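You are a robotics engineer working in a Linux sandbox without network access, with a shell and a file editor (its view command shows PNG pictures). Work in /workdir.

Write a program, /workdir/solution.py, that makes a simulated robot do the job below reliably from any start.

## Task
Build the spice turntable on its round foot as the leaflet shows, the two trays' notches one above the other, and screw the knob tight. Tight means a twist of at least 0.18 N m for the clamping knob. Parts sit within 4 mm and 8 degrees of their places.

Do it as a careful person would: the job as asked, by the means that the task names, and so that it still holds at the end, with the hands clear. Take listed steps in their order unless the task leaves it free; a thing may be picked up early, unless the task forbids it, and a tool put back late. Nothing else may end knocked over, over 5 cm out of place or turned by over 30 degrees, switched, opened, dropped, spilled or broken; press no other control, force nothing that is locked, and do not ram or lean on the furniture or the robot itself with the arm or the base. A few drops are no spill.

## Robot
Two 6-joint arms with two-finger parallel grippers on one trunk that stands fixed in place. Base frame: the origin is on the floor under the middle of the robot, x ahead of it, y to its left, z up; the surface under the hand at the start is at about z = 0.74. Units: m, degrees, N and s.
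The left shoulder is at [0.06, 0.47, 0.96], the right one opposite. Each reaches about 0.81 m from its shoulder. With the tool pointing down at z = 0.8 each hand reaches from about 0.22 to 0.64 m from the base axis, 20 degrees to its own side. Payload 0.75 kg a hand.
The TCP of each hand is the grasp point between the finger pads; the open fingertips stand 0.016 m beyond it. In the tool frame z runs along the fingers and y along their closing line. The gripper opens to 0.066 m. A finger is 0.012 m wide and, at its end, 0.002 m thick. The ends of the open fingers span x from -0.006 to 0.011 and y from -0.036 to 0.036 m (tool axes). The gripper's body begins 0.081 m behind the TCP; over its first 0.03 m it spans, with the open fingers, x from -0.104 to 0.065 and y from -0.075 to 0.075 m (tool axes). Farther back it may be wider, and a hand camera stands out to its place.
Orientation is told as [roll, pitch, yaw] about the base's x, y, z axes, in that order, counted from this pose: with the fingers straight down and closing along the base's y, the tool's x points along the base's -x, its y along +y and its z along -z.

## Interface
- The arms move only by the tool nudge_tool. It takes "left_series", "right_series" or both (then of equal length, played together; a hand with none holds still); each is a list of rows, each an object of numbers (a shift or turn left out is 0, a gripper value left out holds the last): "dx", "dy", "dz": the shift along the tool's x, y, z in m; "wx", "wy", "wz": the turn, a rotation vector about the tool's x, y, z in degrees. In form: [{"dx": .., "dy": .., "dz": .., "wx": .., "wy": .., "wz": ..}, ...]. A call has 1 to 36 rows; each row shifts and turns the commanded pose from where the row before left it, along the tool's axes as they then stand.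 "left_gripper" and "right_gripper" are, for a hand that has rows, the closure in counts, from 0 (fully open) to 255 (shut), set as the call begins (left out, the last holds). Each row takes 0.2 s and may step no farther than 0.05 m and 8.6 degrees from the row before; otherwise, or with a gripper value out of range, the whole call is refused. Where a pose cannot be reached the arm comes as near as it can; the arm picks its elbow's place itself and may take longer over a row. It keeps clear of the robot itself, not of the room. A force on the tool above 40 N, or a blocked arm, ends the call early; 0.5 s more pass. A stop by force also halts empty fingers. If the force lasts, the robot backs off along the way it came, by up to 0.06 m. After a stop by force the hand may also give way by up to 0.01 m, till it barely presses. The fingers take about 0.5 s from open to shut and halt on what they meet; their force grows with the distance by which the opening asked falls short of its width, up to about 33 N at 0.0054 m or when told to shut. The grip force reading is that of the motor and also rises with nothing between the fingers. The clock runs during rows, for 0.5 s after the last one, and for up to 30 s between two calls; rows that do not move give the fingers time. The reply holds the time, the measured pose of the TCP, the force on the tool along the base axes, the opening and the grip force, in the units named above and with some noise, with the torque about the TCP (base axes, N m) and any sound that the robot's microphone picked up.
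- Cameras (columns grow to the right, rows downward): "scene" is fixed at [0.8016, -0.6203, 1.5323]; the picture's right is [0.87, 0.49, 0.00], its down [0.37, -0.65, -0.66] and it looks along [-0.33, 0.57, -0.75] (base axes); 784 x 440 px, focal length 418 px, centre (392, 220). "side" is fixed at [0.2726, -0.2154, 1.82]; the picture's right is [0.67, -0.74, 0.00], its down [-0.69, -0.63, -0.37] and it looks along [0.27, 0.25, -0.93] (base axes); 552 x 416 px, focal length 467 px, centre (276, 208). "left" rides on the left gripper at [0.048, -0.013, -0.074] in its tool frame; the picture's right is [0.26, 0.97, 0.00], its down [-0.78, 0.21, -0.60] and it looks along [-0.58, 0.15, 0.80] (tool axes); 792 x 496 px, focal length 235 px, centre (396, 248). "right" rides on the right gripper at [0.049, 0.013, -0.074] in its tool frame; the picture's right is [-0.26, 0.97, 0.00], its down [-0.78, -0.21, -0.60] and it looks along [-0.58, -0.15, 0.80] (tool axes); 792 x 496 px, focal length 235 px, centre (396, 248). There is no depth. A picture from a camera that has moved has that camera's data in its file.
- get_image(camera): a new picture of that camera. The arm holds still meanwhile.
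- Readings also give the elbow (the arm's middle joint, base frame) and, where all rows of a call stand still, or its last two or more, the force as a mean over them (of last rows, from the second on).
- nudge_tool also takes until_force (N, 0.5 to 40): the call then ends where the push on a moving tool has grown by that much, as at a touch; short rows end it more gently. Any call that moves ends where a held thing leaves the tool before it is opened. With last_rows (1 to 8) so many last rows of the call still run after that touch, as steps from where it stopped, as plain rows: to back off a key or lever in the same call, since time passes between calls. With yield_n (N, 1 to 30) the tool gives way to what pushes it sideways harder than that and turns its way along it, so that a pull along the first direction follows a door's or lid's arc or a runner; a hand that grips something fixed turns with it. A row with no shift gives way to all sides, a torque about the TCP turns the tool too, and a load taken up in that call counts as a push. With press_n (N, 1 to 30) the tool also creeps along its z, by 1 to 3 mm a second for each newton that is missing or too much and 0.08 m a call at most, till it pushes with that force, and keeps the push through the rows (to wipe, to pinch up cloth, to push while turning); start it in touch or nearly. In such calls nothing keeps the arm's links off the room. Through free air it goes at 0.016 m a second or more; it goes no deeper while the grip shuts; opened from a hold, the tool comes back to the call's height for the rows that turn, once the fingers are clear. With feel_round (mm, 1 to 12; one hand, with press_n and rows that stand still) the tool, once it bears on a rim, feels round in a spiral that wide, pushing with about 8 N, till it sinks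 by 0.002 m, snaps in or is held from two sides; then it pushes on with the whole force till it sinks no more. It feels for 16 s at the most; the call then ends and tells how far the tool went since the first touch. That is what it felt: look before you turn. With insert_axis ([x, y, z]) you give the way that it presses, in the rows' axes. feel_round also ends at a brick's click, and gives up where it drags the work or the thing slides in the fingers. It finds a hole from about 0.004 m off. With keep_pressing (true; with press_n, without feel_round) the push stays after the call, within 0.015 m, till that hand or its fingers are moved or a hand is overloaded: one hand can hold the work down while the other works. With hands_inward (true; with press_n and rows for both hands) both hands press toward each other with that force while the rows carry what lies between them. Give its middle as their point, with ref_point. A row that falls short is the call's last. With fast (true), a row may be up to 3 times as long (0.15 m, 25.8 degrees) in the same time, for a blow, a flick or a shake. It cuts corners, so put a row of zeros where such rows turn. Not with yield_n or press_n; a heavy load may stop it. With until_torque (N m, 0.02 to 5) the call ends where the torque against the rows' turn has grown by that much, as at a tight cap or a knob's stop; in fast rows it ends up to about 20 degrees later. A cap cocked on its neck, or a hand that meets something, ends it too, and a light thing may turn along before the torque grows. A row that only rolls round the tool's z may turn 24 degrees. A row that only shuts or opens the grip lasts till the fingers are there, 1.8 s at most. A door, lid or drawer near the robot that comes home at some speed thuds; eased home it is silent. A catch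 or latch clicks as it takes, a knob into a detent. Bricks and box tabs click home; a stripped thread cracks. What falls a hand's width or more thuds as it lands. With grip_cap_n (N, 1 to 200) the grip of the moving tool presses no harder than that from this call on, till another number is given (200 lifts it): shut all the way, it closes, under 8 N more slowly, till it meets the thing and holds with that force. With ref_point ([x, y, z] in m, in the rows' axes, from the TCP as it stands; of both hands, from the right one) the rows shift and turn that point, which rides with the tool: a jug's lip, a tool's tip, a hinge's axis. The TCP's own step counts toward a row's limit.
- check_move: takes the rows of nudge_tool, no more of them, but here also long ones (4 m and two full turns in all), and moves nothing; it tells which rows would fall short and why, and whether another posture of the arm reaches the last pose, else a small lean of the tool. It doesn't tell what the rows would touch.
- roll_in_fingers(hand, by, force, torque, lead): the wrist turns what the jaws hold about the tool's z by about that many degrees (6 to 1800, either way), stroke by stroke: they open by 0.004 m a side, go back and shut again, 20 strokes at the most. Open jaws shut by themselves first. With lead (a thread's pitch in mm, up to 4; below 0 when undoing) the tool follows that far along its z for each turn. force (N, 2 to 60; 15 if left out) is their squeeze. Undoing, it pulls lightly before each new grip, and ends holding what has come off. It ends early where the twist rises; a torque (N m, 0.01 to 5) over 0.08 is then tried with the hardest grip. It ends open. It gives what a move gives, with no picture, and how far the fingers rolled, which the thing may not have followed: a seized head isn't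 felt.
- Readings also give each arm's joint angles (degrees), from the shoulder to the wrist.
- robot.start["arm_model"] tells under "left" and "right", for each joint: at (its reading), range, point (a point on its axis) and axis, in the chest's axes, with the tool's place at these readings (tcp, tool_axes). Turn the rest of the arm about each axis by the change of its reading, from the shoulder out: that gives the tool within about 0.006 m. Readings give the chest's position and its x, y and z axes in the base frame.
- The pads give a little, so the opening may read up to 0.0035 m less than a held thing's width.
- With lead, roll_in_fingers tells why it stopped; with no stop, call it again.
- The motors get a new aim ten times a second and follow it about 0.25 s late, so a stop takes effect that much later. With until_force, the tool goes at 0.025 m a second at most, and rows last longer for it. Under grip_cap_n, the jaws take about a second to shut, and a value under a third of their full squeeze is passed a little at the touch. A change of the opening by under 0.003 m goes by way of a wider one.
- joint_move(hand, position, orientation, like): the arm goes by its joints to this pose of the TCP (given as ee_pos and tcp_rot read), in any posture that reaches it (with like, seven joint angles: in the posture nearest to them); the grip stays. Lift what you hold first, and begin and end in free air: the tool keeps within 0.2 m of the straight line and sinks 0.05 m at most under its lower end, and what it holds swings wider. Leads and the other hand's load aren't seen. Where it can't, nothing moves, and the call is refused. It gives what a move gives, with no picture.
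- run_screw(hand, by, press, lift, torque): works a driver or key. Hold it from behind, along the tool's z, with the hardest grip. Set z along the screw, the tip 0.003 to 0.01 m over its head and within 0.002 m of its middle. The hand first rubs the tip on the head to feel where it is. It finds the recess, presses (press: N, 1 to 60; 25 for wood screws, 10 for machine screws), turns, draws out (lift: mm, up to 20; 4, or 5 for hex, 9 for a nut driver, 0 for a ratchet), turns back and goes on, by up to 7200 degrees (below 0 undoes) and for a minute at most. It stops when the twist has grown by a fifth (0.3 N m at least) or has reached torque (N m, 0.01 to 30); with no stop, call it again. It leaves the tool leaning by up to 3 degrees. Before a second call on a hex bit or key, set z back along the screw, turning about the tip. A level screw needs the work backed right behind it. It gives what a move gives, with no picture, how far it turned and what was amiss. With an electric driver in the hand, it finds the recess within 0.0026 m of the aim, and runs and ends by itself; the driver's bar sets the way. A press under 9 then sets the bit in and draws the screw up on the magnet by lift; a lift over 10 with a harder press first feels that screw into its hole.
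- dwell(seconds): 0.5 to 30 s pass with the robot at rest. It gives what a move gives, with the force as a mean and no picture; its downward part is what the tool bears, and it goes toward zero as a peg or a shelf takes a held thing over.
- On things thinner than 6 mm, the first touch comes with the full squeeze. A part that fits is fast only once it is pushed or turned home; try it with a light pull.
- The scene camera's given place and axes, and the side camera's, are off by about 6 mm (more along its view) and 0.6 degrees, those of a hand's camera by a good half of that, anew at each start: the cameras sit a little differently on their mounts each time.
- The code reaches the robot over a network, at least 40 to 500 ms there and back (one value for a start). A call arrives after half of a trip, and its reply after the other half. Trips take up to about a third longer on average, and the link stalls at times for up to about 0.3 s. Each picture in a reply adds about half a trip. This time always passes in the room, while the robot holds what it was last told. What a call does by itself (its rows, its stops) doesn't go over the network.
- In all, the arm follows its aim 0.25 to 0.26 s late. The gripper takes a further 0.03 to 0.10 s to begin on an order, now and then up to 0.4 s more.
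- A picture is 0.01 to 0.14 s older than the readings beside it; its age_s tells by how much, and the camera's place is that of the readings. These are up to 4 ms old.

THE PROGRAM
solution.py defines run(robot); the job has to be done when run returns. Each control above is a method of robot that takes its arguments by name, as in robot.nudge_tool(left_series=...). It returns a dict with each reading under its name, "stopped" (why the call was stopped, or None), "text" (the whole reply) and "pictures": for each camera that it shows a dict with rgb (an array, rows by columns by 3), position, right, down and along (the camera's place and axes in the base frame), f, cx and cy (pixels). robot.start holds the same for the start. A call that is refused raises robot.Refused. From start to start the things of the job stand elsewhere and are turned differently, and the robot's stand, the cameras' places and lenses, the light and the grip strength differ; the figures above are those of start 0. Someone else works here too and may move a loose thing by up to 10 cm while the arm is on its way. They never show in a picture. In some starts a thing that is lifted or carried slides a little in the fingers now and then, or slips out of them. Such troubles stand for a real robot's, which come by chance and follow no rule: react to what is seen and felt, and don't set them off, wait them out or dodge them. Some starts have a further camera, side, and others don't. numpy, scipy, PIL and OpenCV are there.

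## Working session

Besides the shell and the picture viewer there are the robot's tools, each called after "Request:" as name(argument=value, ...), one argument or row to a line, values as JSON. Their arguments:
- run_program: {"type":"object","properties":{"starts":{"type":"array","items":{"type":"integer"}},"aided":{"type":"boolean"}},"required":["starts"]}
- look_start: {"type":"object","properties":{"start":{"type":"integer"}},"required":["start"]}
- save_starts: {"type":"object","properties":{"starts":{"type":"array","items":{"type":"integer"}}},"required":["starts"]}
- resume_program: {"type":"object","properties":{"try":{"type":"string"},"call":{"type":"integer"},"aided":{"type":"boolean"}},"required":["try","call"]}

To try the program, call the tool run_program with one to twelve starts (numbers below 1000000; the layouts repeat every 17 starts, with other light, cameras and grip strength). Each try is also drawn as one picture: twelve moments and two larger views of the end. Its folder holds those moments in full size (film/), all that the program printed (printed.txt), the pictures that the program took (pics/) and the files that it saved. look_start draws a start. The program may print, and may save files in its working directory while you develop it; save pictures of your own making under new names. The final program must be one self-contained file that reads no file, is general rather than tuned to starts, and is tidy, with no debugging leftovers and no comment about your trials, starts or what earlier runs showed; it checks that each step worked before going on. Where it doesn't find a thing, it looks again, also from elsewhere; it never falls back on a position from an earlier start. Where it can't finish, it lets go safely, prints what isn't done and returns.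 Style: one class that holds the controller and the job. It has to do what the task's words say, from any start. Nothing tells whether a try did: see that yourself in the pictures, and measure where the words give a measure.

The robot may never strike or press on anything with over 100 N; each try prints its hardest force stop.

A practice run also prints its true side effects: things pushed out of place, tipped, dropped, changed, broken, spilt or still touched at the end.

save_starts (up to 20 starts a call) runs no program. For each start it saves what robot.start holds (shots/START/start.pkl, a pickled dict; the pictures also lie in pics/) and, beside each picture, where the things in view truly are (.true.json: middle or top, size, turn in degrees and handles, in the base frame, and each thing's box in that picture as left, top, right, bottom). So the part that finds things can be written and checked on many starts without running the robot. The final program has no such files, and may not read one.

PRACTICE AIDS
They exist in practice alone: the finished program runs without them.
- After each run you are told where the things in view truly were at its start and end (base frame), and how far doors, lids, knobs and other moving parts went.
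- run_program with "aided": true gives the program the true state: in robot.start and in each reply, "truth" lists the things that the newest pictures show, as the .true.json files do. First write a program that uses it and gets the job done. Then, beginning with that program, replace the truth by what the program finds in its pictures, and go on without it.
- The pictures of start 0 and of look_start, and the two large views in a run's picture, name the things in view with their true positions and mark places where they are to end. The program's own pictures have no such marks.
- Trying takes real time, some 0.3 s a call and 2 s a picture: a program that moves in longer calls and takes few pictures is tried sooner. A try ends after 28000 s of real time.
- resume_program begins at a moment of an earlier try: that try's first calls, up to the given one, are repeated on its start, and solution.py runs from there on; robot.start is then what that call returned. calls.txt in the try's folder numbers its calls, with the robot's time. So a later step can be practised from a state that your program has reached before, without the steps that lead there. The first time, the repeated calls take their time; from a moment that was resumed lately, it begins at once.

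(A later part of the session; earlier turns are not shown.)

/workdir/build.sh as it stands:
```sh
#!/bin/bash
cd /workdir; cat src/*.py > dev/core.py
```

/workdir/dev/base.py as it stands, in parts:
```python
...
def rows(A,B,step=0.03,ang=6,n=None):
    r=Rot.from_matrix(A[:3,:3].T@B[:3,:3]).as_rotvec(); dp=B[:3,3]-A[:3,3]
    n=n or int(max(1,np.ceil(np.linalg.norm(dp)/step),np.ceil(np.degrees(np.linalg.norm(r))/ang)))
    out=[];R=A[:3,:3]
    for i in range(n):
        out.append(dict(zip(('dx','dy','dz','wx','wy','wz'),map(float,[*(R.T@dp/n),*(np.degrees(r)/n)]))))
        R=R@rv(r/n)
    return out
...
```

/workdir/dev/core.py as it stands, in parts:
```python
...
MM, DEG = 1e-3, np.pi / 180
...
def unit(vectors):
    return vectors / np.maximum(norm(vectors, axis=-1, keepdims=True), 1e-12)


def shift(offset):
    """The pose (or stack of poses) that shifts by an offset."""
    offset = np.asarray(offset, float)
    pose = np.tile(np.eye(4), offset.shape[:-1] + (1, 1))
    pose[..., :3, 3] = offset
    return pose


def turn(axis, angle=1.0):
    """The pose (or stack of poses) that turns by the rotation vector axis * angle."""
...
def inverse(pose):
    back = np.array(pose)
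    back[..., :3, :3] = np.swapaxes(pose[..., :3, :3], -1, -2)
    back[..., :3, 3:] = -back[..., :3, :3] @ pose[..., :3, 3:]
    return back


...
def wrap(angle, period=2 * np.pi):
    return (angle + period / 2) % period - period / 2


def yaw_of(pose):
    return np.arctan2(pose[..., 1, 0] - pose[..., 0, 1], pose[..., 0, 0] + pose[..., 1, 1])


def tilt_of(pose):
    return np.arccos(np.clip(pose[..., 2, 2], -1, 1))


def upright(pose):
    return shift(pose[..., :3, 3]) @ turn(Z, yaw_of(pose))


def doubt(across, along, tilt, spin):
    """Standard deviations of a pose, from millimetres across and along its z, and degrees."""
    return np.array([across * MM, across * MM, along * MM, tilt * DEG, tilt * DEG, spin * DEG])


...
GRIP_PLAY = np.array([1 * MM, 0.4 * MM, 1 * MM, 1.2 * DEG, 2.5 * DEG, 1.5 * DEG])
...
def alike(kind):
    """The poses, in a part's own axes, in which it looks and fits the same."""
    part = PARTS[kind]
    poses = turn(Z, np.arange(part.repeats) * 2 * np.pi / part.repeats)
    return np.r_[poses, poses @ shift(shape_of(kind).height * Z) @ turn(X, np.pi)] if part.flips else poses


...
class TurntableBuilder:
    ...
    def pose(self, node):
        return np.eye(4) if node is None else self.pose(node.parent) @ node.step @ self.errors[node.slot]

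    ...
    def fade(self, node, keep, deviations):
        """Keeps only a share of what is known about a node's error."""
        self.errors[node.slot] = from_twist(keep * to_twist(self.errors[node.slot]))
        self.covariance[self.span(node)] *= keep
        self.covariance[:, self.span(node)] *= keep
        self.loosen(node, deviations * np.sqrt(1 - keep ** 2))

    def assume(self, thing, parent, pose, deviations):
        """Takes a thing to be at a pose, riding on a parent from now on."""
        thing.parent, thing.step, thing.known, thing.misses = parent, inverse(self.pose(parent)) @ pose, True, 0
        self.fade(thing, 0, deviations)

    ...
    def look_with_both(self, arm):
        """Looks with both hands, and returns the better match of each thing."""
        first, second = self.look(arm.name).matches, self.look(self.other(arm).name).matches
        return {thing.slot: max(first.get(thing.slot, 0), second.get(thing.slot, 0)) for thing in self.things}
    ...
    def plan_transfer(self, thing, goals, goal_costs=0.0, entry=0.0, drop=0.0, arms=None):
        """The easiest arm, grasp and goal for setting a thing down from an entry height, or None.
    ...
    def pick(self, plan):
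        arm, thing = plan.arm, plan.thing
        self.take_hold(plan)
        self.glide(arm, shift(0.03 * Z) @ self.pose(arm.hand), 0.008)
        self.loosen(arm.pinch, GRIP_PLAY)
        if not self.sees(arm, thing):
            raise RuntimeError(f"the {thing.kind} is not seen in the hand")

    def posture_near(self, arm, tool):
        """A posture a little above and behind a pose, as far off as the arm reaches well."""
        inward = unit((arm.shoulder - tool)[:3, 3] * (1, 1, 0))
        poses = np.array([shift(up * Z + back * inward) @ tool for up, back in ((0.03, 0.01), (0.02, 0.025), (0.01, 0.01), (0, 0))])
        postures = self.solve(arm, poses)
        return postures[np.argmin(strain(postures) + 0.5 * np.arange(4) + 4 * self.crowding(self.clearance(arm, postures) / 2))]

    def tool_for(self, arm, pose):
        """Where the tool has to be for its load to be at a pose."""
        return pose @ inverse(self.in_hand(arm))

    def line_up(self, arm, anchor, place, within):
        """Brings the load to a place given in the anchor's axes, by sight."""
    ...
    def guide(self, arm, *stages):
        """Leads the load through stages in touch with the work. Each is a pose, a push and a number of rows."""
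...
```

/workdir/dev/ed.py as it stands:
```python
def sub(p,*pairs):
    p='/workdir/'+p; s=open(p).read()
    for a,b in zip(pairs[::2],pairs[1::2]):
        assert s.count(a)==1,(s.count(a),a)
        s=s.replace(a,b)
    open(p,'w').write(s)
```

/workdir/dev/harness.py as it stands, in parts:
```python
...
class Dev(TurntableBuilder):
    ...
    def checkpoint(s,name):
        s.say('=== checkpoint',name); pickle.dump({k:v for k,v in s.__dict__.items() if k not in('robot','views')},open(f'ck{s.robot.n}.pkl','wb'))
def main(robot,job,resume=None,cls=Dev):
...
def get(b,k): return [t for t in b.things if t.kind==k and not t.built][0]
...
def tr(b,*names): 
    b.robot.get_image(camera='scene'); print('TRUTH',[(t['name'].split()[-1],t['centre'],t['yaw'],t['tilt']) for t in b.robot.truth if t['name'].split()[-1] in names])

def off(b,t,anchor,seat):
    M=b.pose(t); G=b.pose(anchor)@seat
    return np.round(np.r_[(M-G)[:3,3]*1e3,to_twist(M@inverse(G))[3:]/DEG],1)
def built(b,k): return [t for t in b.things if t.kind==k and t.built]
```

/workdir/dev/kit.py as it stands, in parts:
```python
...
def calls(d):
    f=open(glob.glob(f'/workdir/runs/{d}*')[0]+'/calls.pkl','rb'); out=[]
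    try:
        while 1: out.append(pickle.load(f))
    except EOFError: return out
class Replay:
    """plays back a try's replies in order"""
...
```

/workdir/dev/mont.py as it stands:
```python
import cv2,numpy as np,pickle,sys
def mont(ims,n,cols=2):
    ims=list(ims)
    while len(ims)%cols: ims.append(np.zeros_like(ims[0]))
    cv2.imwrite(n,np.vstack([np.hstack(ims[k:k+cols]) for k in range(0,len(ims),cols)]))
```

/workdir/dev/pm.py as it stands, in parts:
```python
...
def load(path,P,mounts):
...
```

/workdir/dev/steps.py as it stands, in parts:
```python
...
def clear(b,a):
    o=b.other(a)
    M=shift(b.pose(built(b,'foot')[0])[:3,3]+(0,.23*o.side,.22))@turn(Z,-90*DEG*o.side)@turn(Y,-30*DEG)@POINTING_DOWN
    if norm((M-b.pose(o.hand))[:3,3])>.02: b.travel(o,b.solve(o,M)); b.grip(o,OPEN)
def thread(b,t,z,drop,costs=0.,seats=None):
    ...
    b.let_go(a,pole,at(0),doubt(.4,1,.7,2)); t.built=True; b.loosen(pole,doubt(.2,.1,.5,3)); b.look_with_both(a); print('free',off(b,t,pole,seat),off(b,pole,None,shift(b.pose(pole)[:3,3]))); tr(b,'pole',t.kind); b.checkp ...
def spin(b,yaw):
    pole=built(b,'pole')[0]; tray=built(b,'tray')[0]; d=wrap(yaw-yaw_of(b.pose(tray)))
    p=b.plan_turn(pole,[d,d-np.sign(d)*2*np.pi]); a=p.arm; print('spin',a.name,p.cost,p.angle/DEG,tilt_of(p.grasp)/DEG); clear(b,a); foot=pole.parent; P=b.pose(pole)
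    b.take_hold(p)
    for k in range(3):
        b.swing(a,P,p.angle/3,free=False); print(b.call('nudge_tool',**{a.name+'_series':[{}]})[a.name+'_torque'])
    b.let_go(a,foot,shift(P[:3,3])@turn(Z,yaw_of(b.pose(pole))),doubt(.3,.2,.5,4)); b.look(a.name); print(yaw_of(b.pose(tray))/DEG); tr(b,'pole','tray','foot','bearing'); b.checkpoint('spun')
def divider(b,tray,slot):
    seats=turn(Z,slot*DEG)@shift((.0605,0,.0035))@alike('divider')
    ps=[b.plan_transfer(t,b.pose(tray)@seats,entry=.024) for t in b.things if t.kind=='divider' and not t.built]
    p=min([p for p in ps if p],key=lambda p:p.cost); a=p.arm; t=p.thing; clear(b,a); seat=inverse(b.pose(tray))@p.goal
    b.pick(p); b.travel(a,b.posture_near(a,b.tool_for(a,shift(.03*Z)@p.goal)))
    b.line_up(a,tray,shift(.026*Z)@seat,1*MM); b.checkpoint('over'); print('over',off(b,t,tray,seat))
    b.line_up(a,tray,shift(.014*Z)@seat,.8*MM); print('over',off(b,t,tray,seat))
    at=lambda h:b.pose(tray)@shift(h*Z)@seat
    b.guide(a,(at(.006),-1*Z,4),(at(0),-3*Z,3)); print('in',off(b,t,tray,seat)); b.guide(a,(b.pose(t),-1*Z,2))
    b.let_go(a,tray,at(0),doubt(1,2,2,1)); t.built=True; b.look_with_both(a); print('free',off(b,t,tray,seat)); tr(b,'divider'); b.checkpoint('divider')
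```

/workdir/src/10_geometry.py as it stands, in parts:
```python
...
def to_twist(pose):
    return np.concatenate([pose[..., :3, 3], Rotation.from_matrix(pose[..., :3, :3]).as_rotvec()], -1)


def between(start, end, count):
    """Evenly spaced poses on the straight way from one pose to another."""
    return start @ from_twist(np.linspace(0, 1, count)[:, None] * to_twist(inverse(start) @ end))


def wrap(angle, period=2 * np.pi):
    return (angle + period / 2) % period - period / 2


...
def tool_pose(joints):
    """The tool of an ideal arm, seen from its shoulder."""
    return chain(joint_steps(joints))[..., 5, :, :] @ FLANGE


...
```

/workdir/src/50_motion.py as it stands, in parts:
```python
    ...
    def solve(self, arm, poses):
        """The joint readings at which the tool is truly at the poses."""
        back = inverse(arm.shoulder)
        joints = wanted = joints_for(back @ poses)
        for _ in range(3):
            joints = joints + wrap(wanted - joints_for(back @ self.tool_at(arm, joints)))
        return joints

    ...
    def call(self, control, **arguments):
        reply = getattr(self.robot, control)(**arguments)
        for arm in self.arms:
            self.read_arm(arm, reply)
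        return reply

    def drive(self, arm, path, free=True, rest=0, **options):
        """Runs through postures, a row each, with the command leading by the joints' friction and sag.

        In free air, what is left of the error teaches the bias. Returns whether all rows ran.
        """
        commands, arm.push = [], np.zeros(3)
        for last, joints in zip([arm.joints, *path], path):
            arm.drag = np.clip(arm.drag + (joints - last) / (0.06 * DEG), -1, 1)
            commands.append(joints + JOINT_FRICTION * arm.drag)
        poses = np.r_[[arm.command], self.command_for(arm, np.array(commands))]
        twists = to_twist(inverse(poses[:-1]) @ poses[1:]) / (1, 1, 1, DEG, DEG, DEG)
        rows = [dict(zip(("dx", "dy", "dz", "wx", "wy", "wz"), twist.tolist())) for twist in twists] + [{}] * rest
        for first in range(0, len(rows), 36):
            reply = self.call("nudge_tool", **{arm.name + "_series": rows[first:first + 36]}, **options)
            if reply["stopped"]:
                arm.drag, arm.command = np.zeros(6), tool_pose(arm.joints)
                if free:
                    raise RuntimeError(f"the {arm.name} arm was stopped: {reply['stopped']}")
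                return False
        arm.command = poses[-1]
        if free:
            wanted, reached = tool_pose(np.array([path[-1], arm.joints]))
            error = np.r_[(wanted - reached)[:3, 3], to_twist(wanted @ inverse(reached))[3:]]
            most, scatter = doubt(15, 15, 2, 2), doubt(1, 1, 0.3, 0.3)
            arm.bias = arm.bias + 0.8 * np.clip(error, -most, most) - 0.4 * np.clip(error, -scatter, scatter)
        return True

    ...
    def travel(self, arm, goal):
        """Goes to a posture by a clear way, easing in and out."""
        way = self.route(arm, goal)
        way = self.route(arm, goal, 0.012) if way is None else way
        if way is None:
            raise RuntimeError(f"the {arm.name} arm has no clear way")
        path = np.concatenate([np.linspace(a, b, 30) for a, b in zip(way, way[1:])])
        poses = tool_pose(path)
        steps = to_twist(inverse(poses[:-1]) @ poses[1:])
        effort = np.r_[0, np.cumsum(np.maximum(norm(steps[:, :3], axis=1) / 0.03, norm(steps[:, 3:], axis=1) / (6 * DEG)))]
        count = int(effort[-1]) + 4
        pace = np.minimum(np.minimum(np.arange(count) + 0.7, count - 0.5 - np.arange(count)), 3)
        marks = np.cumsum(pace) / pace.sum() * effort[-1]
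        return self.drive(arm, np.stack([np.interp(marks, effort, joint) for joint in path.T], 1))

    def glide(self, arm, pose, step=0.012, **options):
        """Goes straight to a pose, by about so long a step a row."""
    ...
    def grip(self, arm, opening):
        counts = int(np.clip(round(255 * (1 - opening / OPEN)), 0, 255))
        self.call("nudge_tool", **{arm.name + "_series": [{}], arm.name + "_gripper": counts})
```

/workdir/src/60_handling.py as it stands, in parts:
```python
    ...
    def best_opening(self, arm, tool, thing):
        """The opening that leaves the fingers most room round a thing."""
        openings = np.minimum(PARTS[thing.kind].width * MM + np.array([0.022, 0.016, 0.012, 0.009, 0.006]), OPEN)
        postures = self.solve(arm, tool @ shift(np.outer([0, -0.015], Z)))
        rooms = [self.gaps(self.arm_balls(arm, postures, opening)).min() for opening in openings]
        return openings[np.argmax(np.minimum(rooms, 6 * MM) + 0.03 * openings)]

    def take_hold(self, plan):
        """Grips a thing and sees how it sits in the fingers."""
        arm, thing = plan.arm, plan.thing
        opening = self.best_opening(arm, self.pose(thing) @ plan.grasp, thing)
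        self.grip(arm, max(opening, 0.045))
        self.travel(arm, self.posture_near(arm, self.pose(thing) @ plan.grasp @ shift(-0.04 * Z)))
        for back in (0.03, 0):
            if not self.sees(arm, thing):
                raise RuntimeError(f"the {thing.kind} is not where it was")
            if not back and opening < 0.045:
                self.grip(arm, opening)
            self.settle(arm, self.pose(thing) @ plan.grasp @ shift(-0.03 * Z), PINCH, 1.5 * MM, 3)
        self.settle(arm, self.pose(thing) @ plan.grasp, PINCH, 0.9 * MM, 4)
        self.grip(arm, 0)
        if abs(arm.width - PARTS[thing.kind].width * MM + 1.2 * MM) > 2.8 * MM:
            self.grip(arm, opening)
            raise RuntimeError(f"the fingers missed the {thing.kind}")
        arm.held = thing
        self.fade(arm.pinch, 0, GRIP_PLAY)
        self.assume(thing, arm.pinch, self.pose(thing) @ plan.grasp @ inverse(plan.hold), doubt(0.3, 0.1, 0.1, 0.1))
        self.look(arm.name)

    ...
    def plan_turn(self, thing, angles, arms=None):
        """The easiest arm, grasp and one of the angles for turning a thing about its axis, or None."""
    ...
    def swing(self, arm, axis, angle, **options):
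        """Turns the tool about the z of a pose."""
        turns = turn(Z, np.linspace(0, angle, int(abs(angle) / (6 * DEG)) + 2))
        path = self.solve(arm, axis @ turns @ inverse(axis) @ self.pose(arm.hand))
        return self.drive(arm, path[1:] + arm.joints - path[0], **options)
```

```bash
cd /workdir; W=200 ./o | awk '!/ look /{print} / look .*divi\*/{sub(/look (left|right).*divi\*/,"divi*"); sub(/ [a-z]+\+?[0-9]+.*\[/," ["); print}' | grep -v ' by '; tail -1 runs/023*/calls.txt | cut -c1-150
```

```text
[0 0s] plan tray ('right', 0.9, 'lean', 30, 'drop', 0.0) 10.8s
spin right 1.024359973463619 -119.70615319508381 160.0
[-0.18, 0.16, 0.06]
[0.06, 0.01, 0.05]
[0.18, -0.12, 0.04]
-75.54292488304479
TRUTH [('foot', [0.312, -0.015, 0.763], 12.0, 0), ('bearing', [0.312, -0.015, 0.788], -78.0, 0), ('pole', [0.312, -0.015, 0.877], -74.0, 0), ('tray', [0.312, -0.016, 0.841], -74.0, 0), ('tray', [0.694
[19 489s] === checkpoint spun
[19 489s] plan tray ('right', 0.8, 'lean', 30, 'drop', 0.0) 0.1s
[33 506s] === checkpoint tray held
over [0.9 -0.3 58.4 0.2 -0. -0.1] [0. 0. 0. -0.2 0.3 -74.4]
on [0.3 -0.1 18.1 -0.3 0.2 0.]
down [0.5 -0.2 -1.1 0. -0.1 0.1]
down [-0.3 -0.3 -0.6 -0.2 -0. -0.7]
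free [0.3 0.2 0.1 -0.4 0.2 0.5] [0. 0. 0. -1.3 0. -74.8]
TRUTH [('pole', [0.313, -0.013, 0.877], -74.0, 1), ('tray', [0.313, -0.014, 0.841], -74.0, 1), ('tray', [0.314, -0.012, 0.951], -74.0, 1)]
[48 526s] === checkpoint tray
Traceback (most recent call last):
 File "/workdir/dev/harness.py", line 38, in main
 job(b)
 ~~~^^^
 File "solution.py", line 7, in job
 thread(b,up,.1763,.02,seats=seat[None]); spin(b,45*DEG)
 ~~~~^^^^^^^^^^
 File "/workdir/dev/steps.py", line 20, in spin
 p=b.plan_turn(pole,[d,d-np.sign(d)*2*np.pi]); a=p.arm; print('spin',a.name,p.cost,p.angle/DEG,tilt_of(p.grasp)/DEG); clear(b,a); foot=pole.parent; P=b.pose(pole)
 ^^^^^
AttributeError: 'NoneType' object has no attribute 'arm'
real 95 cpu 20
406 527.3 s get_image
```

```bash
cd /workdir && python - <<'E'
import sys; sys.path.insert(0,'dev')
from ed import sub
sub('src/60_handling.py','''    def take_hold(self, plan):
        """Grips a thing and sees how it sits in the fingers."""''','''    def close_on(self, plan):
        """Goes to a thing by sight and shuts the fingers on it."""''','''        arm.held = thing
        self.fade(arm.pinch, 0, GRIP_PLAY)''','''
    def take_hold(self, plan):
        """Grips a thing and sees how it sits in the fingers."""
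        arm, thing = plan.arm, plan.thing
        self.close_on(plan)
        arm.held = thing
        self.fade(arm.pinch, 0, GRIP_PLAY)''')
s=open('dev/steps.py').read(); a=s.index('def spin'); b=s.index('def divider')
s=s[:a]+'''def spin(b,yaw):
    pole=built(b,'pole')[0]; tray=built(b,'tray')[0]; d=wrap(yaw-yaw_of(b.pose(tray)))
    p=b.plan_turn(built(b,'tray')[-1],[d,d-np.sign(d)*2*np.pi]); a=p.arm; print('spin',a.name,p.cost,p.angle/DEG,tilt_of(p.grasp)/DEG); clear(b,a); foot=pole.parent; P=upright(b.pose(pole))
    b.close_on(p); b.swing(a,P,p.angle,free=False); b.assume(pole,foot,P@turn(Z,p.angle),doubt(.3,.2,1,4)); b.grip(a,b.best_opening(a,b.pose(a.hand),p.thing)); b.glide(a,b.pose(a.hand)@shift(-.035*Z))
    b.look_with_both(a); print(yaw_of(b.pose(tray))/DEG); tr(b,'pole'); b.checkpoint('spun')
'''+s[b:]
open('dev/steps.py','w').write(s)
E
./build.sh; cat > solution.py <<'E'
import sys;sys.path.insert(0,'/workdir/dev')
from steps import *
def job(b):
    up=built(b,'tray')[1]; spin(b,45*DEG)
    for s in (90,180): divider(b,up,s)
    thread(b,get(b,'collar'),.2003,.01)
    pole=built(b,'pole')[0]; t=get(b,'knob'); print(np.round(b.pose(pole),3))
def run(robot): main(robot,job,'/workdir/runs/023_start8/ck48.pkl')
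E
```

```text
(no output)
```

Request:
resume_program(
  try="023_start8",
  call=406,
  aided=true,
)

```text
start 8: the program ran to its end; ended at 683 s after 119 calls; force stops 0; side effects: none; picture: runs/024_start8/film.png
truly, at the start (base frame, m): turntable foot middle [0.398, 0.026, 0.763], turned 14.0 degrees; ball bearing middle [0.431, 0.18, 0.76], turned -3.0 degrees; turntable pole middle [0.622, 0.055, 0.855], turned 35.0 degrees; tray support middle [0.375, 0.282, 0.753], turned 79.0 degrees; tray divider middle [0.48, 0.355, 0.771], turned 0.0 degrees; tray divider middle [0.48, 0.41, 0.771], turned 0.0 degrees; turntable tray middle [0.645, 0.33, 0.765], turned -90.0 degrees; spacer tube middle [0.502, 0.206, 0.782], turned -177.0 degrees; tray support middle [0.536, -0.132, 0.765], turned 118.0 degrees; tray divider middle [0.48, -0.335, 0.771], turned 0.0 degrees; tray divider middle [0.48, -0.39, 0.771], turned 0.0 degrees; turntable tray middle [0.694, -0.339, 0.765], turned -178.0 degrees; top collar middle [0.65, -0.134, 0.76], turned 25.0 degrees; clamping knob middle [0.387, -0.154, 0.752], turned 118.0 degrees; parts board middle [0.595, 0.295, 0.754], turned -90.0 degrees; parts board middle [0.595, -0.275, 0.764], turned -90.0 degrees
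truly, at the end (base frame, m): turntable foot middle [0.312, -0.015, 0.763], turned 12.0 degrees; turntable pole middle [0.307, -0.014, 0.878], turned 43.0 degrees; tray divider middle [0.269, 0.027, 0.85], turned -48.0 degrees; tray divider middle [0.261, 0.03, 0.959], turned -46.0 degrees; turntable tray middle [0.309, -0.014, 0.842], turned 42.0 degrees; spacer tube middle [0.307, -0.014, 0.883], turned -138.0 degrees; tray support middle [0.305, -0.014, 0.926], turned -137.0 degrees; tray divider middle [0.266, -0.052, 0.85], turned 42.0 degrees; tray divider middle [0.259, -0.056, 0.959], turned 44.0 degrees; turntable tray middle [0.304, -0.014, 0.952], turned 44.0 degrees; top collar middle [0.303, -0.014, 0.971], turned 44.0 degrees; clamping knob middle [0.387, -0.154, 0.752], turned 118.0 degrees; parts board middle [0.595, 0.295, 0.754], turned -90.0 degrees
```

```bash
cd /workdir; W=200 ./o | awk '!/ look /{print} / look .*divi\*/{sub(/look (left|right).*divi\*/,"divi*"); sub(/ [a-z]+\+?[0-9]+.*\[/," ["); print}' | grep -v ' by '; tail -1 runs/024*/calls.txt | cut -c1-150
```

```text
spin right 0.9647258450554796 120.03249673528512 159.99999999999997
43.22671577040328
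TRUTH [('pole', [0.307, -0.015, 0.878], 41.0, 3)]
[15 558s] === checkpoint spun
[15 558s] plan divider ('left', 0.4, 'lean', 20, 'drop', 0.0) 0.1s
[15 558s] plan divider ('right', 0.5, 'lean', 20, 'drop', 0.0) 0.1s
[30 577s] divi*79 [-1. 0.2 -1.1 -1. -1.4 0.7]
[32 579s] divi*79 [-0.8 0.1 -0.9 -0.6 -1.2 0.5]
[34 585s] divi*76 [-0.2 -0.3 -0.5 -0.8 -0.9 0.7]
[38 588s] divi*82 [1. -0. 1.9 -0.3 -0.2 0.3]
[40 591s] === checkpoint over
over [-0.7 -0. 25.9 -0.1 -0.2 0.1]
[41 591s] divi*79 [1.2 0. 1.8 -0.2 -0.1 0.1]
[44 593s] divi*85 [1.3 0. 1.9 -0.3 0.1 0.1]
over [-0.7 0.2 14. -0.1 -0. 0.1]
in [-1.8 0.7 -0.9 -0.1 0.1 -0.1]
free [-1.2 -0.2 -0.9 -1.1 0.2 0.]
TRUTH [('divider', [0.27, 0.027, 0.85], -48.0, 7), ('divider', [0.26, 0.03, 0.958], -46.0, 4), ('divider', [0.266, -0.053, 0.85], 42.0, 3), ('divider', [0.48, -0.39, 0.771], 0.0, 0)]
[54 602s] === checkpoint divider
[54 602s] plan divider ('right', 0.5, 'lean', 15, 'drop', 0.0) 0.1s
[67 621s] divi*72 [0.1 0.4 0.6 0.6 1. -0.]
[69 623s] divi*78 [-0.3 0.5 0.7 0.3 0.3 -0.2]
[71 628s] divi*78 [-0.4 0.4 1. 0.2 0.2 -0.3]
[75 632s] divi*77 [-0.2 0.5 0.3 0.3 0.4 -0.3]
[78 635s] === checkpoint over
over [-1.9 0.7 25.4 -0. 0. 0.2]
[79 635s] divi*77 [-0.2 0.5 -0.3 0.3 0.2 -0.2]
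[82 637s] divi*77 [-0.1 0.6 -0.4 0.3 0.2 -0.2]
over [-1.3 0.1 15. -0.1 0.5 -0.4]
in [0.6 -0.2 -0.5 0.1 -0.2 0.2]
free [0.4 -0.1 1. -1.3 -1.2 0.2]
TRUTH [('divider', [0.27, 0.027, 0.85], -48.0, 7), ('divider', [0.261, 0.03, 0.959], -47.0, 4), ('divider', [0.267, -0.053, 0.85], 42.0, 2), ('divider', [0.26, -0.056, 0.959], 44.0, 4)]
[90 644s] === checkpoint divider
[90 644s] plan collar ('right', 1.9, 'lean', 30, 'drop', 0.0) 0.6s
[103 662s] === checkpoint collar held
over [-1.7 -0. 34.4 -0.1 0.1 -0.1] [0. 0. 0. -1.2 -2.3 43.1]
on [1. 0.3 -0.1 -0. -0. 0.2]
down [2.2 1.9 1.7 0.4 -0.3 0.1]
down [0.4 0.4 1. 0.6 -0.8 -0.2]
free [-0. 0.1 -0.4 0.7 -0.5 0.] [0. 0. 0. -1.2 -2.1 43.4]
TRUTH [('pole', [0.307, -0.014, 0.878], 43.0, 2), ('collar', [0.303, -0.014, 0.971], 44.0, 3)]
[119 681s] === checkpoint collar
[[0.73 -0.69 -0.04 0.31]
 [0.69 0.73 0.01 -0.01]
 [0.03 -0.03 1. 0.76]
 [0. 0. 0. 1.]]
real 199 cpu 35
525 682.8 s get_image
```

```bash
cd /workdir && ls v | head -60; ls runs/024_start8/film
```

```text
a.png
b.png
c.png
lay1.png
lay2.png
m.jpg
m2.jpg
scenes0.png
scenes1.png
scenes2.png
00_455s.png
01_480s.png
02_506s.png
03_527s.png
04_555s.png
05_559s.png
06_604s.png
07_636s.png
08_646s.png
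09_680s.png
10_683s.png
11_683s.png
```

```bash
cd /workdir && cat > dev/t9.py <<'E'
from harness import *
R=Replay('018'); b=Dev.__new__(Dev); b.__dict__.update(pickle.load(open('/workdir/runs/018_start8/ck13.pkl','rb'))); b.robot=Record(n=0,t=0); os.chdir('/tmp/rp')
for f in sorted(glob.glob('/workdir/runs/00[2-8]*/pics/*_[lr]*.json')):
    j=json.load(open(f)); p=np.array(j['position']); d=np.array([.85,.05,.87])-p
    if norm(d)<.33 and unit(d)@j['along']>.7: print(f,norm(d).round(2))
E
python dev/t9.py
```

```text
/workdir/runs/003_start0/pics/004_left.json 0.29
/workdir/runs/003_start0/pics/007_left.json 0.26
/workdir/runs/003_start0/pics/009_left.json 0.25
/workdir/runs/003_start0/pics/011_left.json 0.26
/workdir/runs/003_start0/pics/014_left.json 0.25
/workdir/runs/003_start0/pics/021_right.json 0.32
/workdir/runs/003_start0/pics/023_right.json 0.3
/workdir/runs/003_start0/pics/026_right.json 0.29
/workdir/runs/003_start0/pics/028_right.json 0.31
/workdir/runs/003_start0/pics/030_right.json 0.3
/workdir/runs/004_start0/pics/034_left.json 0.31
/workdir/runs/004_start0/pics/036_left.json 0.33
```

```bash
cd /workdir && python - <<'E'
import cv2,sys; sys.path.insert(0,'dev'); from mont import mont
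mont([cv2.imread(f'runs/003_start0/pics/{n}.png')[::-1,::-1] for n in('009_left','014_left','023_right','026_right')],'v/m.jpg',2)
E
```

```text
(no output)
```

View /workdir/v/m.jpg

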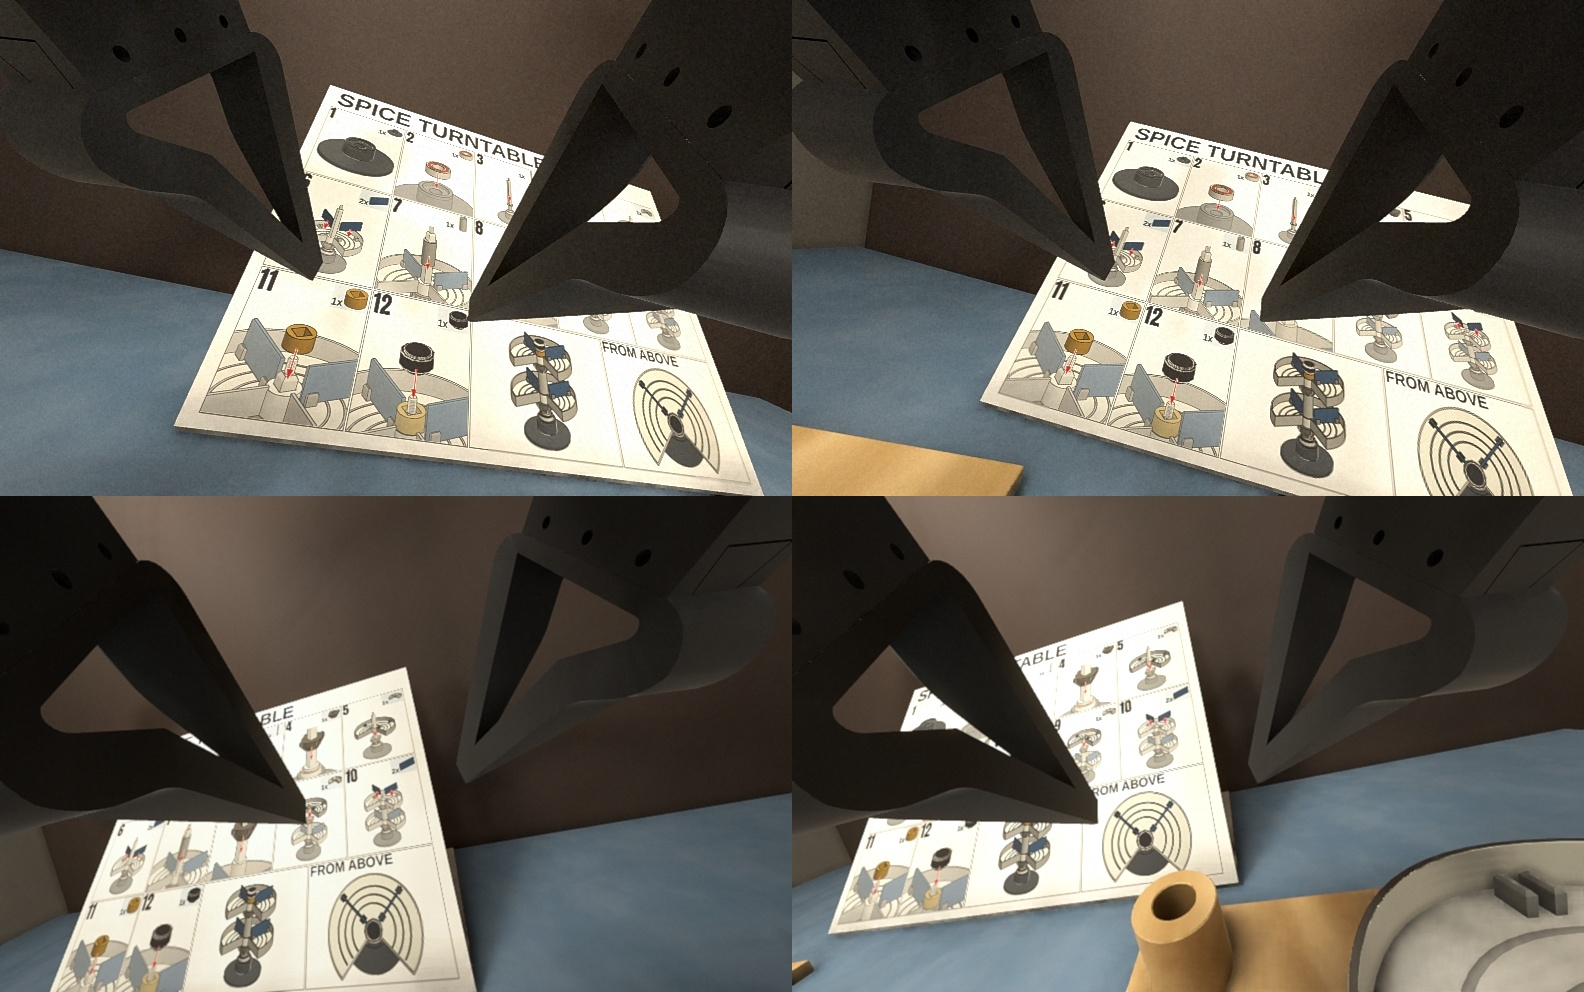

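```bash
cd /workdir && cat > solution.py <<'E'
import sys;sys.path.insert(0,'/workdir/dev')
from steps import *
def job(b):
    pole=built(b,'pole')[0]; t=get(b,'knob')
    goals=b.pose(pole)@shift(.2163*Z)@alike('knob')
    p=b.plan_transfer(t,goals,entry=.014); a=p.arm; clear(b,a); b.pick(p)
    q=b.solve(a,b.tool_for(a,goals)); k=np.argmin(np.abs(q[:,5]+110*DEG)); seat=inverse(b.pose(pole))@goals[k]; print(q[k]/DEG)
    b.travel(a,b.posture_near(a,b.tool_for(a,shift(.025*Z)@goals[k])))
    b.line_up(a,pole,shift(.019*Z)@seat,.7*MM); print('over',off(b,t,pole,seat)); b.checkpoint('over')
    b.guide(a,(b.pose(pole)@shift(.010*Z)@seat,-3*Z,6)); b.look_with_both(a); print('on',off(b,t,pole,seat)); tr(b,'pole','knob')
    for k in range(4):
        M=b.pose(t); b.guide(a,*[(M@turn(Z,-j*5*DEG),-3*Z,1) for j in range(1,12)]); r=b.call('nudge_tool',**{a.name+'_series':[{}]*3}); print(off(b,t,pole,seat),r[a.name+'_torque']); tr(b,'pole','knob')
    b.checkpoint('turned')
def run(robot): main(robot,job,'/workdir/runs/024_start8/ck119.pkl')
E
```

```text
(no output)
```

Request:
resume_program(
  try="024_start8",
  call=525,
  aided=true,
)

```text
start 8: the program ran to its end; ended at 684 s after 2 calls; force stops 0; side effects: none; picture: runs/025_start8/film.png
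truly, at the start (base frame, m): turntable foot middle [0.398, 0.026, 0.763], turned 14.0 degrees; ball bearing middle [0.431, 0.18, 0.76], turned -3.0 degrees; turntable pole middle [0.622, 0.055, 0.855], turned 35.0 degrees; tray support middle [0.375, 0.282, 0.753], turned 79.0 degrees; tray divider middle [0.48, 0.355, 0.771], turned 0.0 degrees; tray divider middle [0.48, 0.41, 0.771], turned 0.0 degrees; turntable tray middle [0.645, 0.33, 0.765], turned -90.0 degrees; spacer tube middle [0.502, 0.206, 0.782], turned -177.0 degrees; tray support middle [0.536, -0.132, 0.765], turned 118.0 degrees; tray divider middle [0.48, -0.335, 0.771], turned 0.0 degrees; tray divider middle [0.48, -0.39, 0.771], turned 0.0 degrees; turntable tray middle [0.694, -0.339, 0.765], turned -178.0 degrees; top collar middle [0.65, -0.134, 0.76], turned 25.0 degrees; clamping knob middle [0.387, -0.154, 0.752], turned 118.0 degrees; parts board middle [0.595, 0.295, 0.754], turned -90.0 degrees; parts board middle [0.595, -0.275, 0.764], turned -90.0 degrees
truly, at the end (base frame, m): turntable foot middle [0.312, -0.015, 0.763], turned 12.0 degrees; turntable pole middle [0.308, -0.015, 0.877], turned 41.0 degrees; tray divider middle [0.271, 0.027, 0.85], turned -49.0 degrees; tray divider middle [0.262, 0.03, 0.96], turned -47.0 degrees; turntable tray middle [0.31, -0.015, 0.842], turned 41.0 degrees; spacer tube middle [0.308, -0.015, 0.883], turned -140.0 degrees; tray divider middle [0.267, -0.052, 0.85], turned 41.0 degrees; tray divider middle [0.261, -0.056, 0.959], turned 44.0 degrees; turntable tray middle [0.305, -0.015, 0.952], turned 43.0 degrees; top collar middle [0.569, -0.066, 0.748], turned 29.0 degrees; clamping knob middle [0.387, -0.154, 0.752], turned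 118.0 degrees; parts board middle [0.595, -0.275, 0.764], turned -90.0 degrees; leaflet middle [0.874, 0.01, 0.873], turned -90.0 degrees; parts board middle [0.595, 0.295, 0.754], turned -90.0 degrees
```

```bash
cd /workdir && W=200 ./o | grep -v ' look '; tail -1 runs/025*/calls.txt | cut -c1-150; W=780 ./m 025 $(ls runs/025*/o*.jpg | tail -4 | sed 's/.*o0*//; s/.jpg//')
```

```text
[0 0s] plan knob ('right', 0.7, 'lean', -10, 'drop', 0.0) 1.0s
Traceback (most recent call last):
 File "/workdir/dev/harness.py", line 38, in main
 job(b)
 ~~~^^^
 File "solution.py", line 6, in job
 p=b.plan_transfer(t,goals,entry=.014); a=p.arm; clear(b,a); b.pick(p)
 ~~~~~~^^^
 File "/workdir/dev/core.py", line 1088, in pick
 self.take_hold(plan)
 ~~~~~~~~~~~~~~^^^^^^
 File "/workdir/dev/core.py", line 1080, in take_hold
 self.close_on(plan)
 ~~~~~~~~~~~~~^^^^^^
 File "/workdir/dev/core.py", line 1064, in close_on
 self.travel(arm, self.posture_near(arm, self.pose(thing) @ plan.grasp @ shift(-0.04 * Z)))
 ~~~~~~~~~~~^^^^^^^^^^^^^^^^^^^^^^^^^^^^^^^^^^^^^^^^^^^^^^^^^^^^^^^^^^^^^^^^^^^^^^^^^^^^^^^
 File "/workdir/dev/core.py", line 973, in travel
 return self.drive(arm, np.stack([np.interp(marks, effort, joint) for joint in path.T], 1))
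 ~~~~~~~~~~^^^^^^^^^^^^^^^^^^^^^^^^^^^^^^^^^^^^^^^^^^^^^^^^^^^^^^^^^^^^^^^^^^^^^^^^^
 File "/workdir/dev/harness.py", line 24, in drive
 want=s.tool_at(arm,path[-1]); p0=s.pose(arm.hand); ok=super().drive(arm,path,**k); M=s.pose(arm.hand)
 ~~~~~~~~~~~~~^^^^^^^^^^^^^^
 File "/workdir/dev/core.py", line 935, in drive
 reply = self.call("nudge_tool", **{arm.name + "_series": rows[first:first + 36]}, **options)
 File "/workdir/dev/core.py", line 917, in call
 reply = getattr(self.robot, control)(**arguments)
 File "/workdir/dev/harness.py", line 8, in f
 s.n+=1; r=getattr(s.r,k)(**a); s.t=r.get('t',s.t); s.truth=r.get('truth') or s.truth
 ~~~~~~~~~~~~~~^^^^^
Refused: row 1 steps farther than a row can; nothing moved
real 3 cpu 2
526 683.4 s nudge_toolls: cannot access 'runs/025*/o*.jpg': No such file or directory
Traceback (most recent call last):
  File "/workdir/./m", line 5, in <module>
    mont([cv2.resize(cv2.imread(f'{d}/o{int(n):04d}.jpg'),(W,W*5//8),interpolation=cv2.INTER_AREA) for n in sys.argv[2:]],'/workdir/v/m.jpg',min(2,len(sys.argv)-2))
    ~~~~^^^^^^^^^^^^^^^^^^^^^^^^^^^^^^^^^^^^^^^^^^^^^^^^^^^^^^^^^^^^^^^^^^^^^^^^^^^^^^^^^^^^^^^^^^^^^^^^^^^^^^^^^^^^^^^^^^^^^^^^^^^^^^^^^^^^^^^^^^^^^^^^^^^^^^^^^^^^
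  File "/workdir/dev/mont.py", line 4, in mont
    while len(ims)%cols: ims.append(np.zeros_like(ims[0]))
          ~~~~~~~~^~~~~
ZeroDivisionError: integer modulo by zero
```

View /workdir/v/m.jpg

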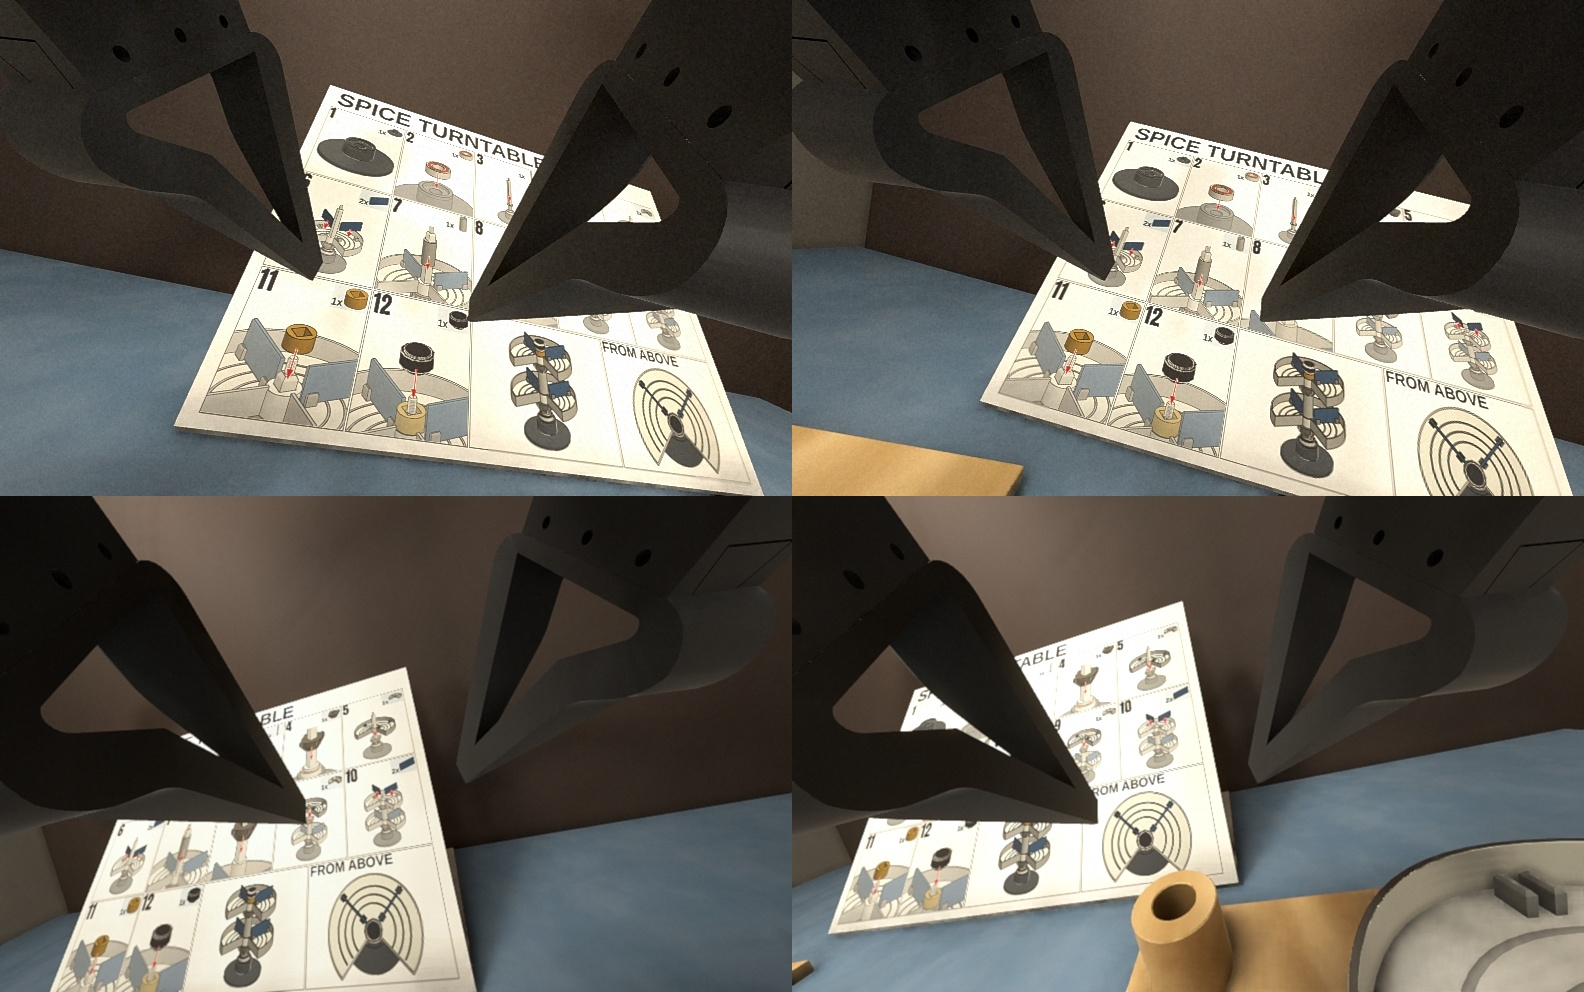

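```bash
cd /workdir && grep -v 'nudge_tool$\|get_image$' runs/025_start8/calls.txt | head; python - <<'E'
import sys; sys.path.insert(0,'/workdir/dev')
from kit import *
r=[c for c in calls('024') if c[1]!='get_image'][-1][3]; print(r['right_ee_pos'],r['right_tcp_rot'],r['left_ee_pos'])
r=calls('025')[0][3]; print(r['right_ee_pos'],r['right_tcp_rot'],r['left_ee_pos'],r['text'][-300:])
E
```

```text
[0.2914, -0.0311, 1.0108] [0.9, -31.7, 63.3] [0.3097, 0.2164, 0.9567]
[0.5227, -0.0484, 0.8647] [3.5, -29.3, 50.4] [0.3095, 0.2166, 0.9557] : 0.0629
right_finger_force: 0.1
right_joint angles: [39.5, 43.2, 0.0, 66.2, 12.9, 43.1, -19.2]
right_elbow: [0.2521, -0.312, 1.1381]
right joints allow a turn about the tool's z of: [190.0, -150.0]
chest position: [-0.0001, -0.0, 0.96]
chest axes: [[1.0, 0.0, 0.0], [0.0, 1.0, 0.0], [0.0, 0.0, 1.0]]
```

```bash
cd /workdir && python - <<'E'
import sys; sys.path.insert(0,'dev')
from ed import sub
sub('src/50_motion.py','''        twists = to_twist(inverse(poses[:-1]) @ poses[1:]) / (1, 1, 1, DEG, DEG, DEG)
''','''        cuts = (effort_of(poses) / 1.3).astype(int)
        poses = np.concatenate([poses[:1]] + [between(a, b, n + 2)[1:] for a, b, n in zip(poses, poses[1:], cuts)])
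        twists = to_twist(inverse(poses[:-1]) @ poses[1:]) / (1, 1, 1, DEG, DEG, DEG)
''','''        poses = tool_pose(path)
        steps = to_twist(inverse(poses[:-1]) @ poses[1:])
        effort = np.r_[0, np.cumsum(np.maximum(norm(steps[:, :3], axis=1) / 0.03, norm(steps[:, 3:], axis=1) / (6 * DEG)))]
''','''        effort = np.r_[0, np.cumsum(effort_of(tool_pose(path)))]
''')
sub('src/10_geometry.py','''def wrap(''','''def effort_of(poses):
    """The steps between poses, counted in brisk rows."""
    steps = to_twist(inverse(poses[:-1]) @ poses[1:])
    return np.maximum(norm(steps[:, :3], axis=1) / 0.03, norm(steps[:, 3:], axis=1) / (6 * DEG))


def wrap(''')
sub('solution.py',"    pole=built(b,'pole')[0]; t=get","    b.look_with_both(b.arms[1]); thread(b,get(b,'collar'),.2003,.01)\n    pole=built(b,'pole')[0]; t=get",'ck119','ck90')
E
./build.sh
```

```text
(no output)
```

Request:
resume_program(
  try="024_start8",
  call=496,
  aided=true,
)

```text
start 8: the program ran to its end; ended at 745 s after 68 calls; force stops 0; side effects: sc knob is still touched; picture: runs/026_start8/film.png
truly, at the start (base frame, m): turntable foot middle [0.398, 0.026, 0.763], turned 14.0 degrees; ball bearing middle [0.431, 0.18, 0.76], turned -3.0 degrees; turntable pole middle [0.622, 0.055, 0.855], turned 35.0 degrees; tray support middle [0.375, 0.282, 0.753], turned 79.0 degrees; tray divider middle [0.48, 0.355, 0.771], turned 0.0 degrees; tray divider middle [0.48, 0.41, 0.771], turned 0.0 degrees; turntable tray middle [0.645, 0.33, 0.765], turned -90.0 degrees; spacer tube middle [0.502, 0.206, 0.782], turned -177.0 degrees; tray support middle [0.536, -0.132, 0.765], turned 118.0 degrees; tray divider middle [0.48, -0.335, 0.771], turned 0.0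 degrees; tray divider middle [0.48, -0.39, 0.771], turned 0.0 degrees; turntable tray middle [0.694, -0.339, 0.765], turned -178.0 degrees; top collar middle [0.65, -0.134, 0.76], turned 25.0 degrees; clamping knob middle [0.387, -0.154, 0.752], turned 118.0 degrees; parts board middle [0.595, 0.295, 0.754], turned -90.0 degrees; parts board middle [0.595, -0.275, 0.764], turned -90.0 degrees
truly, at the end (base frame, m): turntable foot middle [0.312, -0.015, 0.763], turned 12.0 degrees; turntable pole middle [0.309, -0.017, 0.877], turned 41.0 degrees; tray divider middle [0.274, 0.027, 0.851], turned -50.0 degrees; tray divider middle [0.266, 0.028, 0.961], turned -48.0 degrees; turntable tray middle [0.31, -0.016, 0.841], turned 40.0 degrees; spacer tube middle [0.309, -0.017, 0.882], turned -141.0 degrees; tray divider middle [0.267, -0.053, 0.85], turned 40.0 degrees; tray divider middle [0.262, -0.058, 0.959], turned 42.0 degrees; turntable tray middle [0.307, -0.018, 0.951], turned 42.0 degrees; top collar middle [0.307, -0.018, 0.97], turned 40.0 degrees; clamping knob middle [0.306, -0.018, 0.998], turned 150.0 degrees; parts board middle [0.595, 0.295, 0.754], turned -90.0 degrees
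```

```bash
cd /workdir && W=300 ./o | grep -v ' look '; tail -1 runs/026*/calls.txt | cut -c1-150; W=780 ./m 026 $(ls runs/026*/o*.jpg | tail -4 | sed 's/.*o0*//; s/.jpg//')
```

```text
[2 0s] plan collar ('right', 2.1, 'lean', 30, 'drop', 0.0) 0.5s
[15 664s] === checkpoint collar held
over [-1.4 -0.8 34.8 -0.2 -0. -0.] [0. 0. 0. -0.7 -2.5 42.7]
[25 680s] r 14 by [1.1 0.2 -36.6] err [0.3 0.3 2.7] 0.3 F [-0.8 -0.1 0.2] w 30.7
on [-0.1 -0.3 0.9 -0.1 0.3 0.2]
[26 681s] r 6 by [-0.7 -0.9 -4.5] err [0.8 2.5 4.2] 0.9 F [1. -0.2 4.9] w 30.7
down [0.1 1.4 0.6 0.2 -0.1 0.5]
down [-0.4 -0.5 0.4 0.2 -0.3 -0.6]
free [-0.4 -0.4 0.3 1. -0.4 0.3] [0. 0. 0. -0. -0.3 43.1]
TRUTH [('pole', [0.311, -0.015, 0.877], 42.0, 0), ('collar', [0.311, -0.015, 0.97], 43.0, 0)]
[32 684s] === checkpoint collar
[32 684s] plan knob ('right', 0.8, 'lean', -10, 'drop', 0.0) 0.8s
[65.24 27.43 -27.23 -7.66 82.72 -109.53]
over [0. -0.5 19.3 -0. 0.1 0.3]
[52 725s] === checkpoint over
[53 727s] r 6 by [-0.7 0. -13.7] err [0.9 0.4 3.3] 0.6 F [-0.4 1.1 10.7] w 40.6
on [0.3 -0.2 9.1 -0.3 0. -0.1]
TRUTH [('pole', [0.311, -0.015, 0.877], 42.0, 0), ('knob', [0.311, -0.015, 0.999], 4.0, 0)]
[57 731s] r 11 by [2.2 4.8 -4.2] err [0.8 0.4 3.9] 0.4 F [-2.3 -6.3 -0.3] w 40.6
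[0.9 0.3 8.9 -0.4 -0.1 -55.2] [0.03, 0.0, 0.07]
TRUTH [('pole', [0.311, -0.015, 0.877], 42.0, 0), ('knob', [0.311, -0.015, 0.999], -51.0, 0)]
[60 735s] r 11 by [2.6 -4.3 -6.5] err [-0.2 -0.7 3.3] 1.4 F [-0.3 -1.6 6.3] w 40.6
[-0.6 -3.2 10.2 0.9 0.2 -108.9] [0.02, -0.02, 0.02]
TRUTH [('pole', [0.31, -0.018, 0.877], 42.0, 2), ('knob', [0.308, -0.021, 0.999], -104.0, 2)]
[63 740s] r 11 by [3.1 -5. -4.6] err [-1.5 0.8 2.9] 1.7 F [3.5 6.5 3.9] w 40.3
[-2.6 -3.6 8.4 1. 0.9 -162.6] [0.12, 0.05, 0.02]
TRUTH [('pole', [0.31, -0.017, 0.877], 41.0, 2), ('knob', [0.307, -0.019, 0.999], -156.0, 1)]
[66 744s] r 11 by [-0.8 -5.8 -4.3] err [-0.7 0.7 4.] 1.6 F [3.9 5.9 4.5] w 40.3
[-3.2 -3.5 8.2 -0.3 -1.5 143.6] [0.31, -0.05, 0.05]
TRUTH [('pole', [0.309, -0.017, 0.877], 41.0, 2), ('knob', [0.306, -0.018, 0.998], 150.0, 2)]
[68 745s] === checkpoint turned
real 164 cpu 19
564 745.1 s get_image
```

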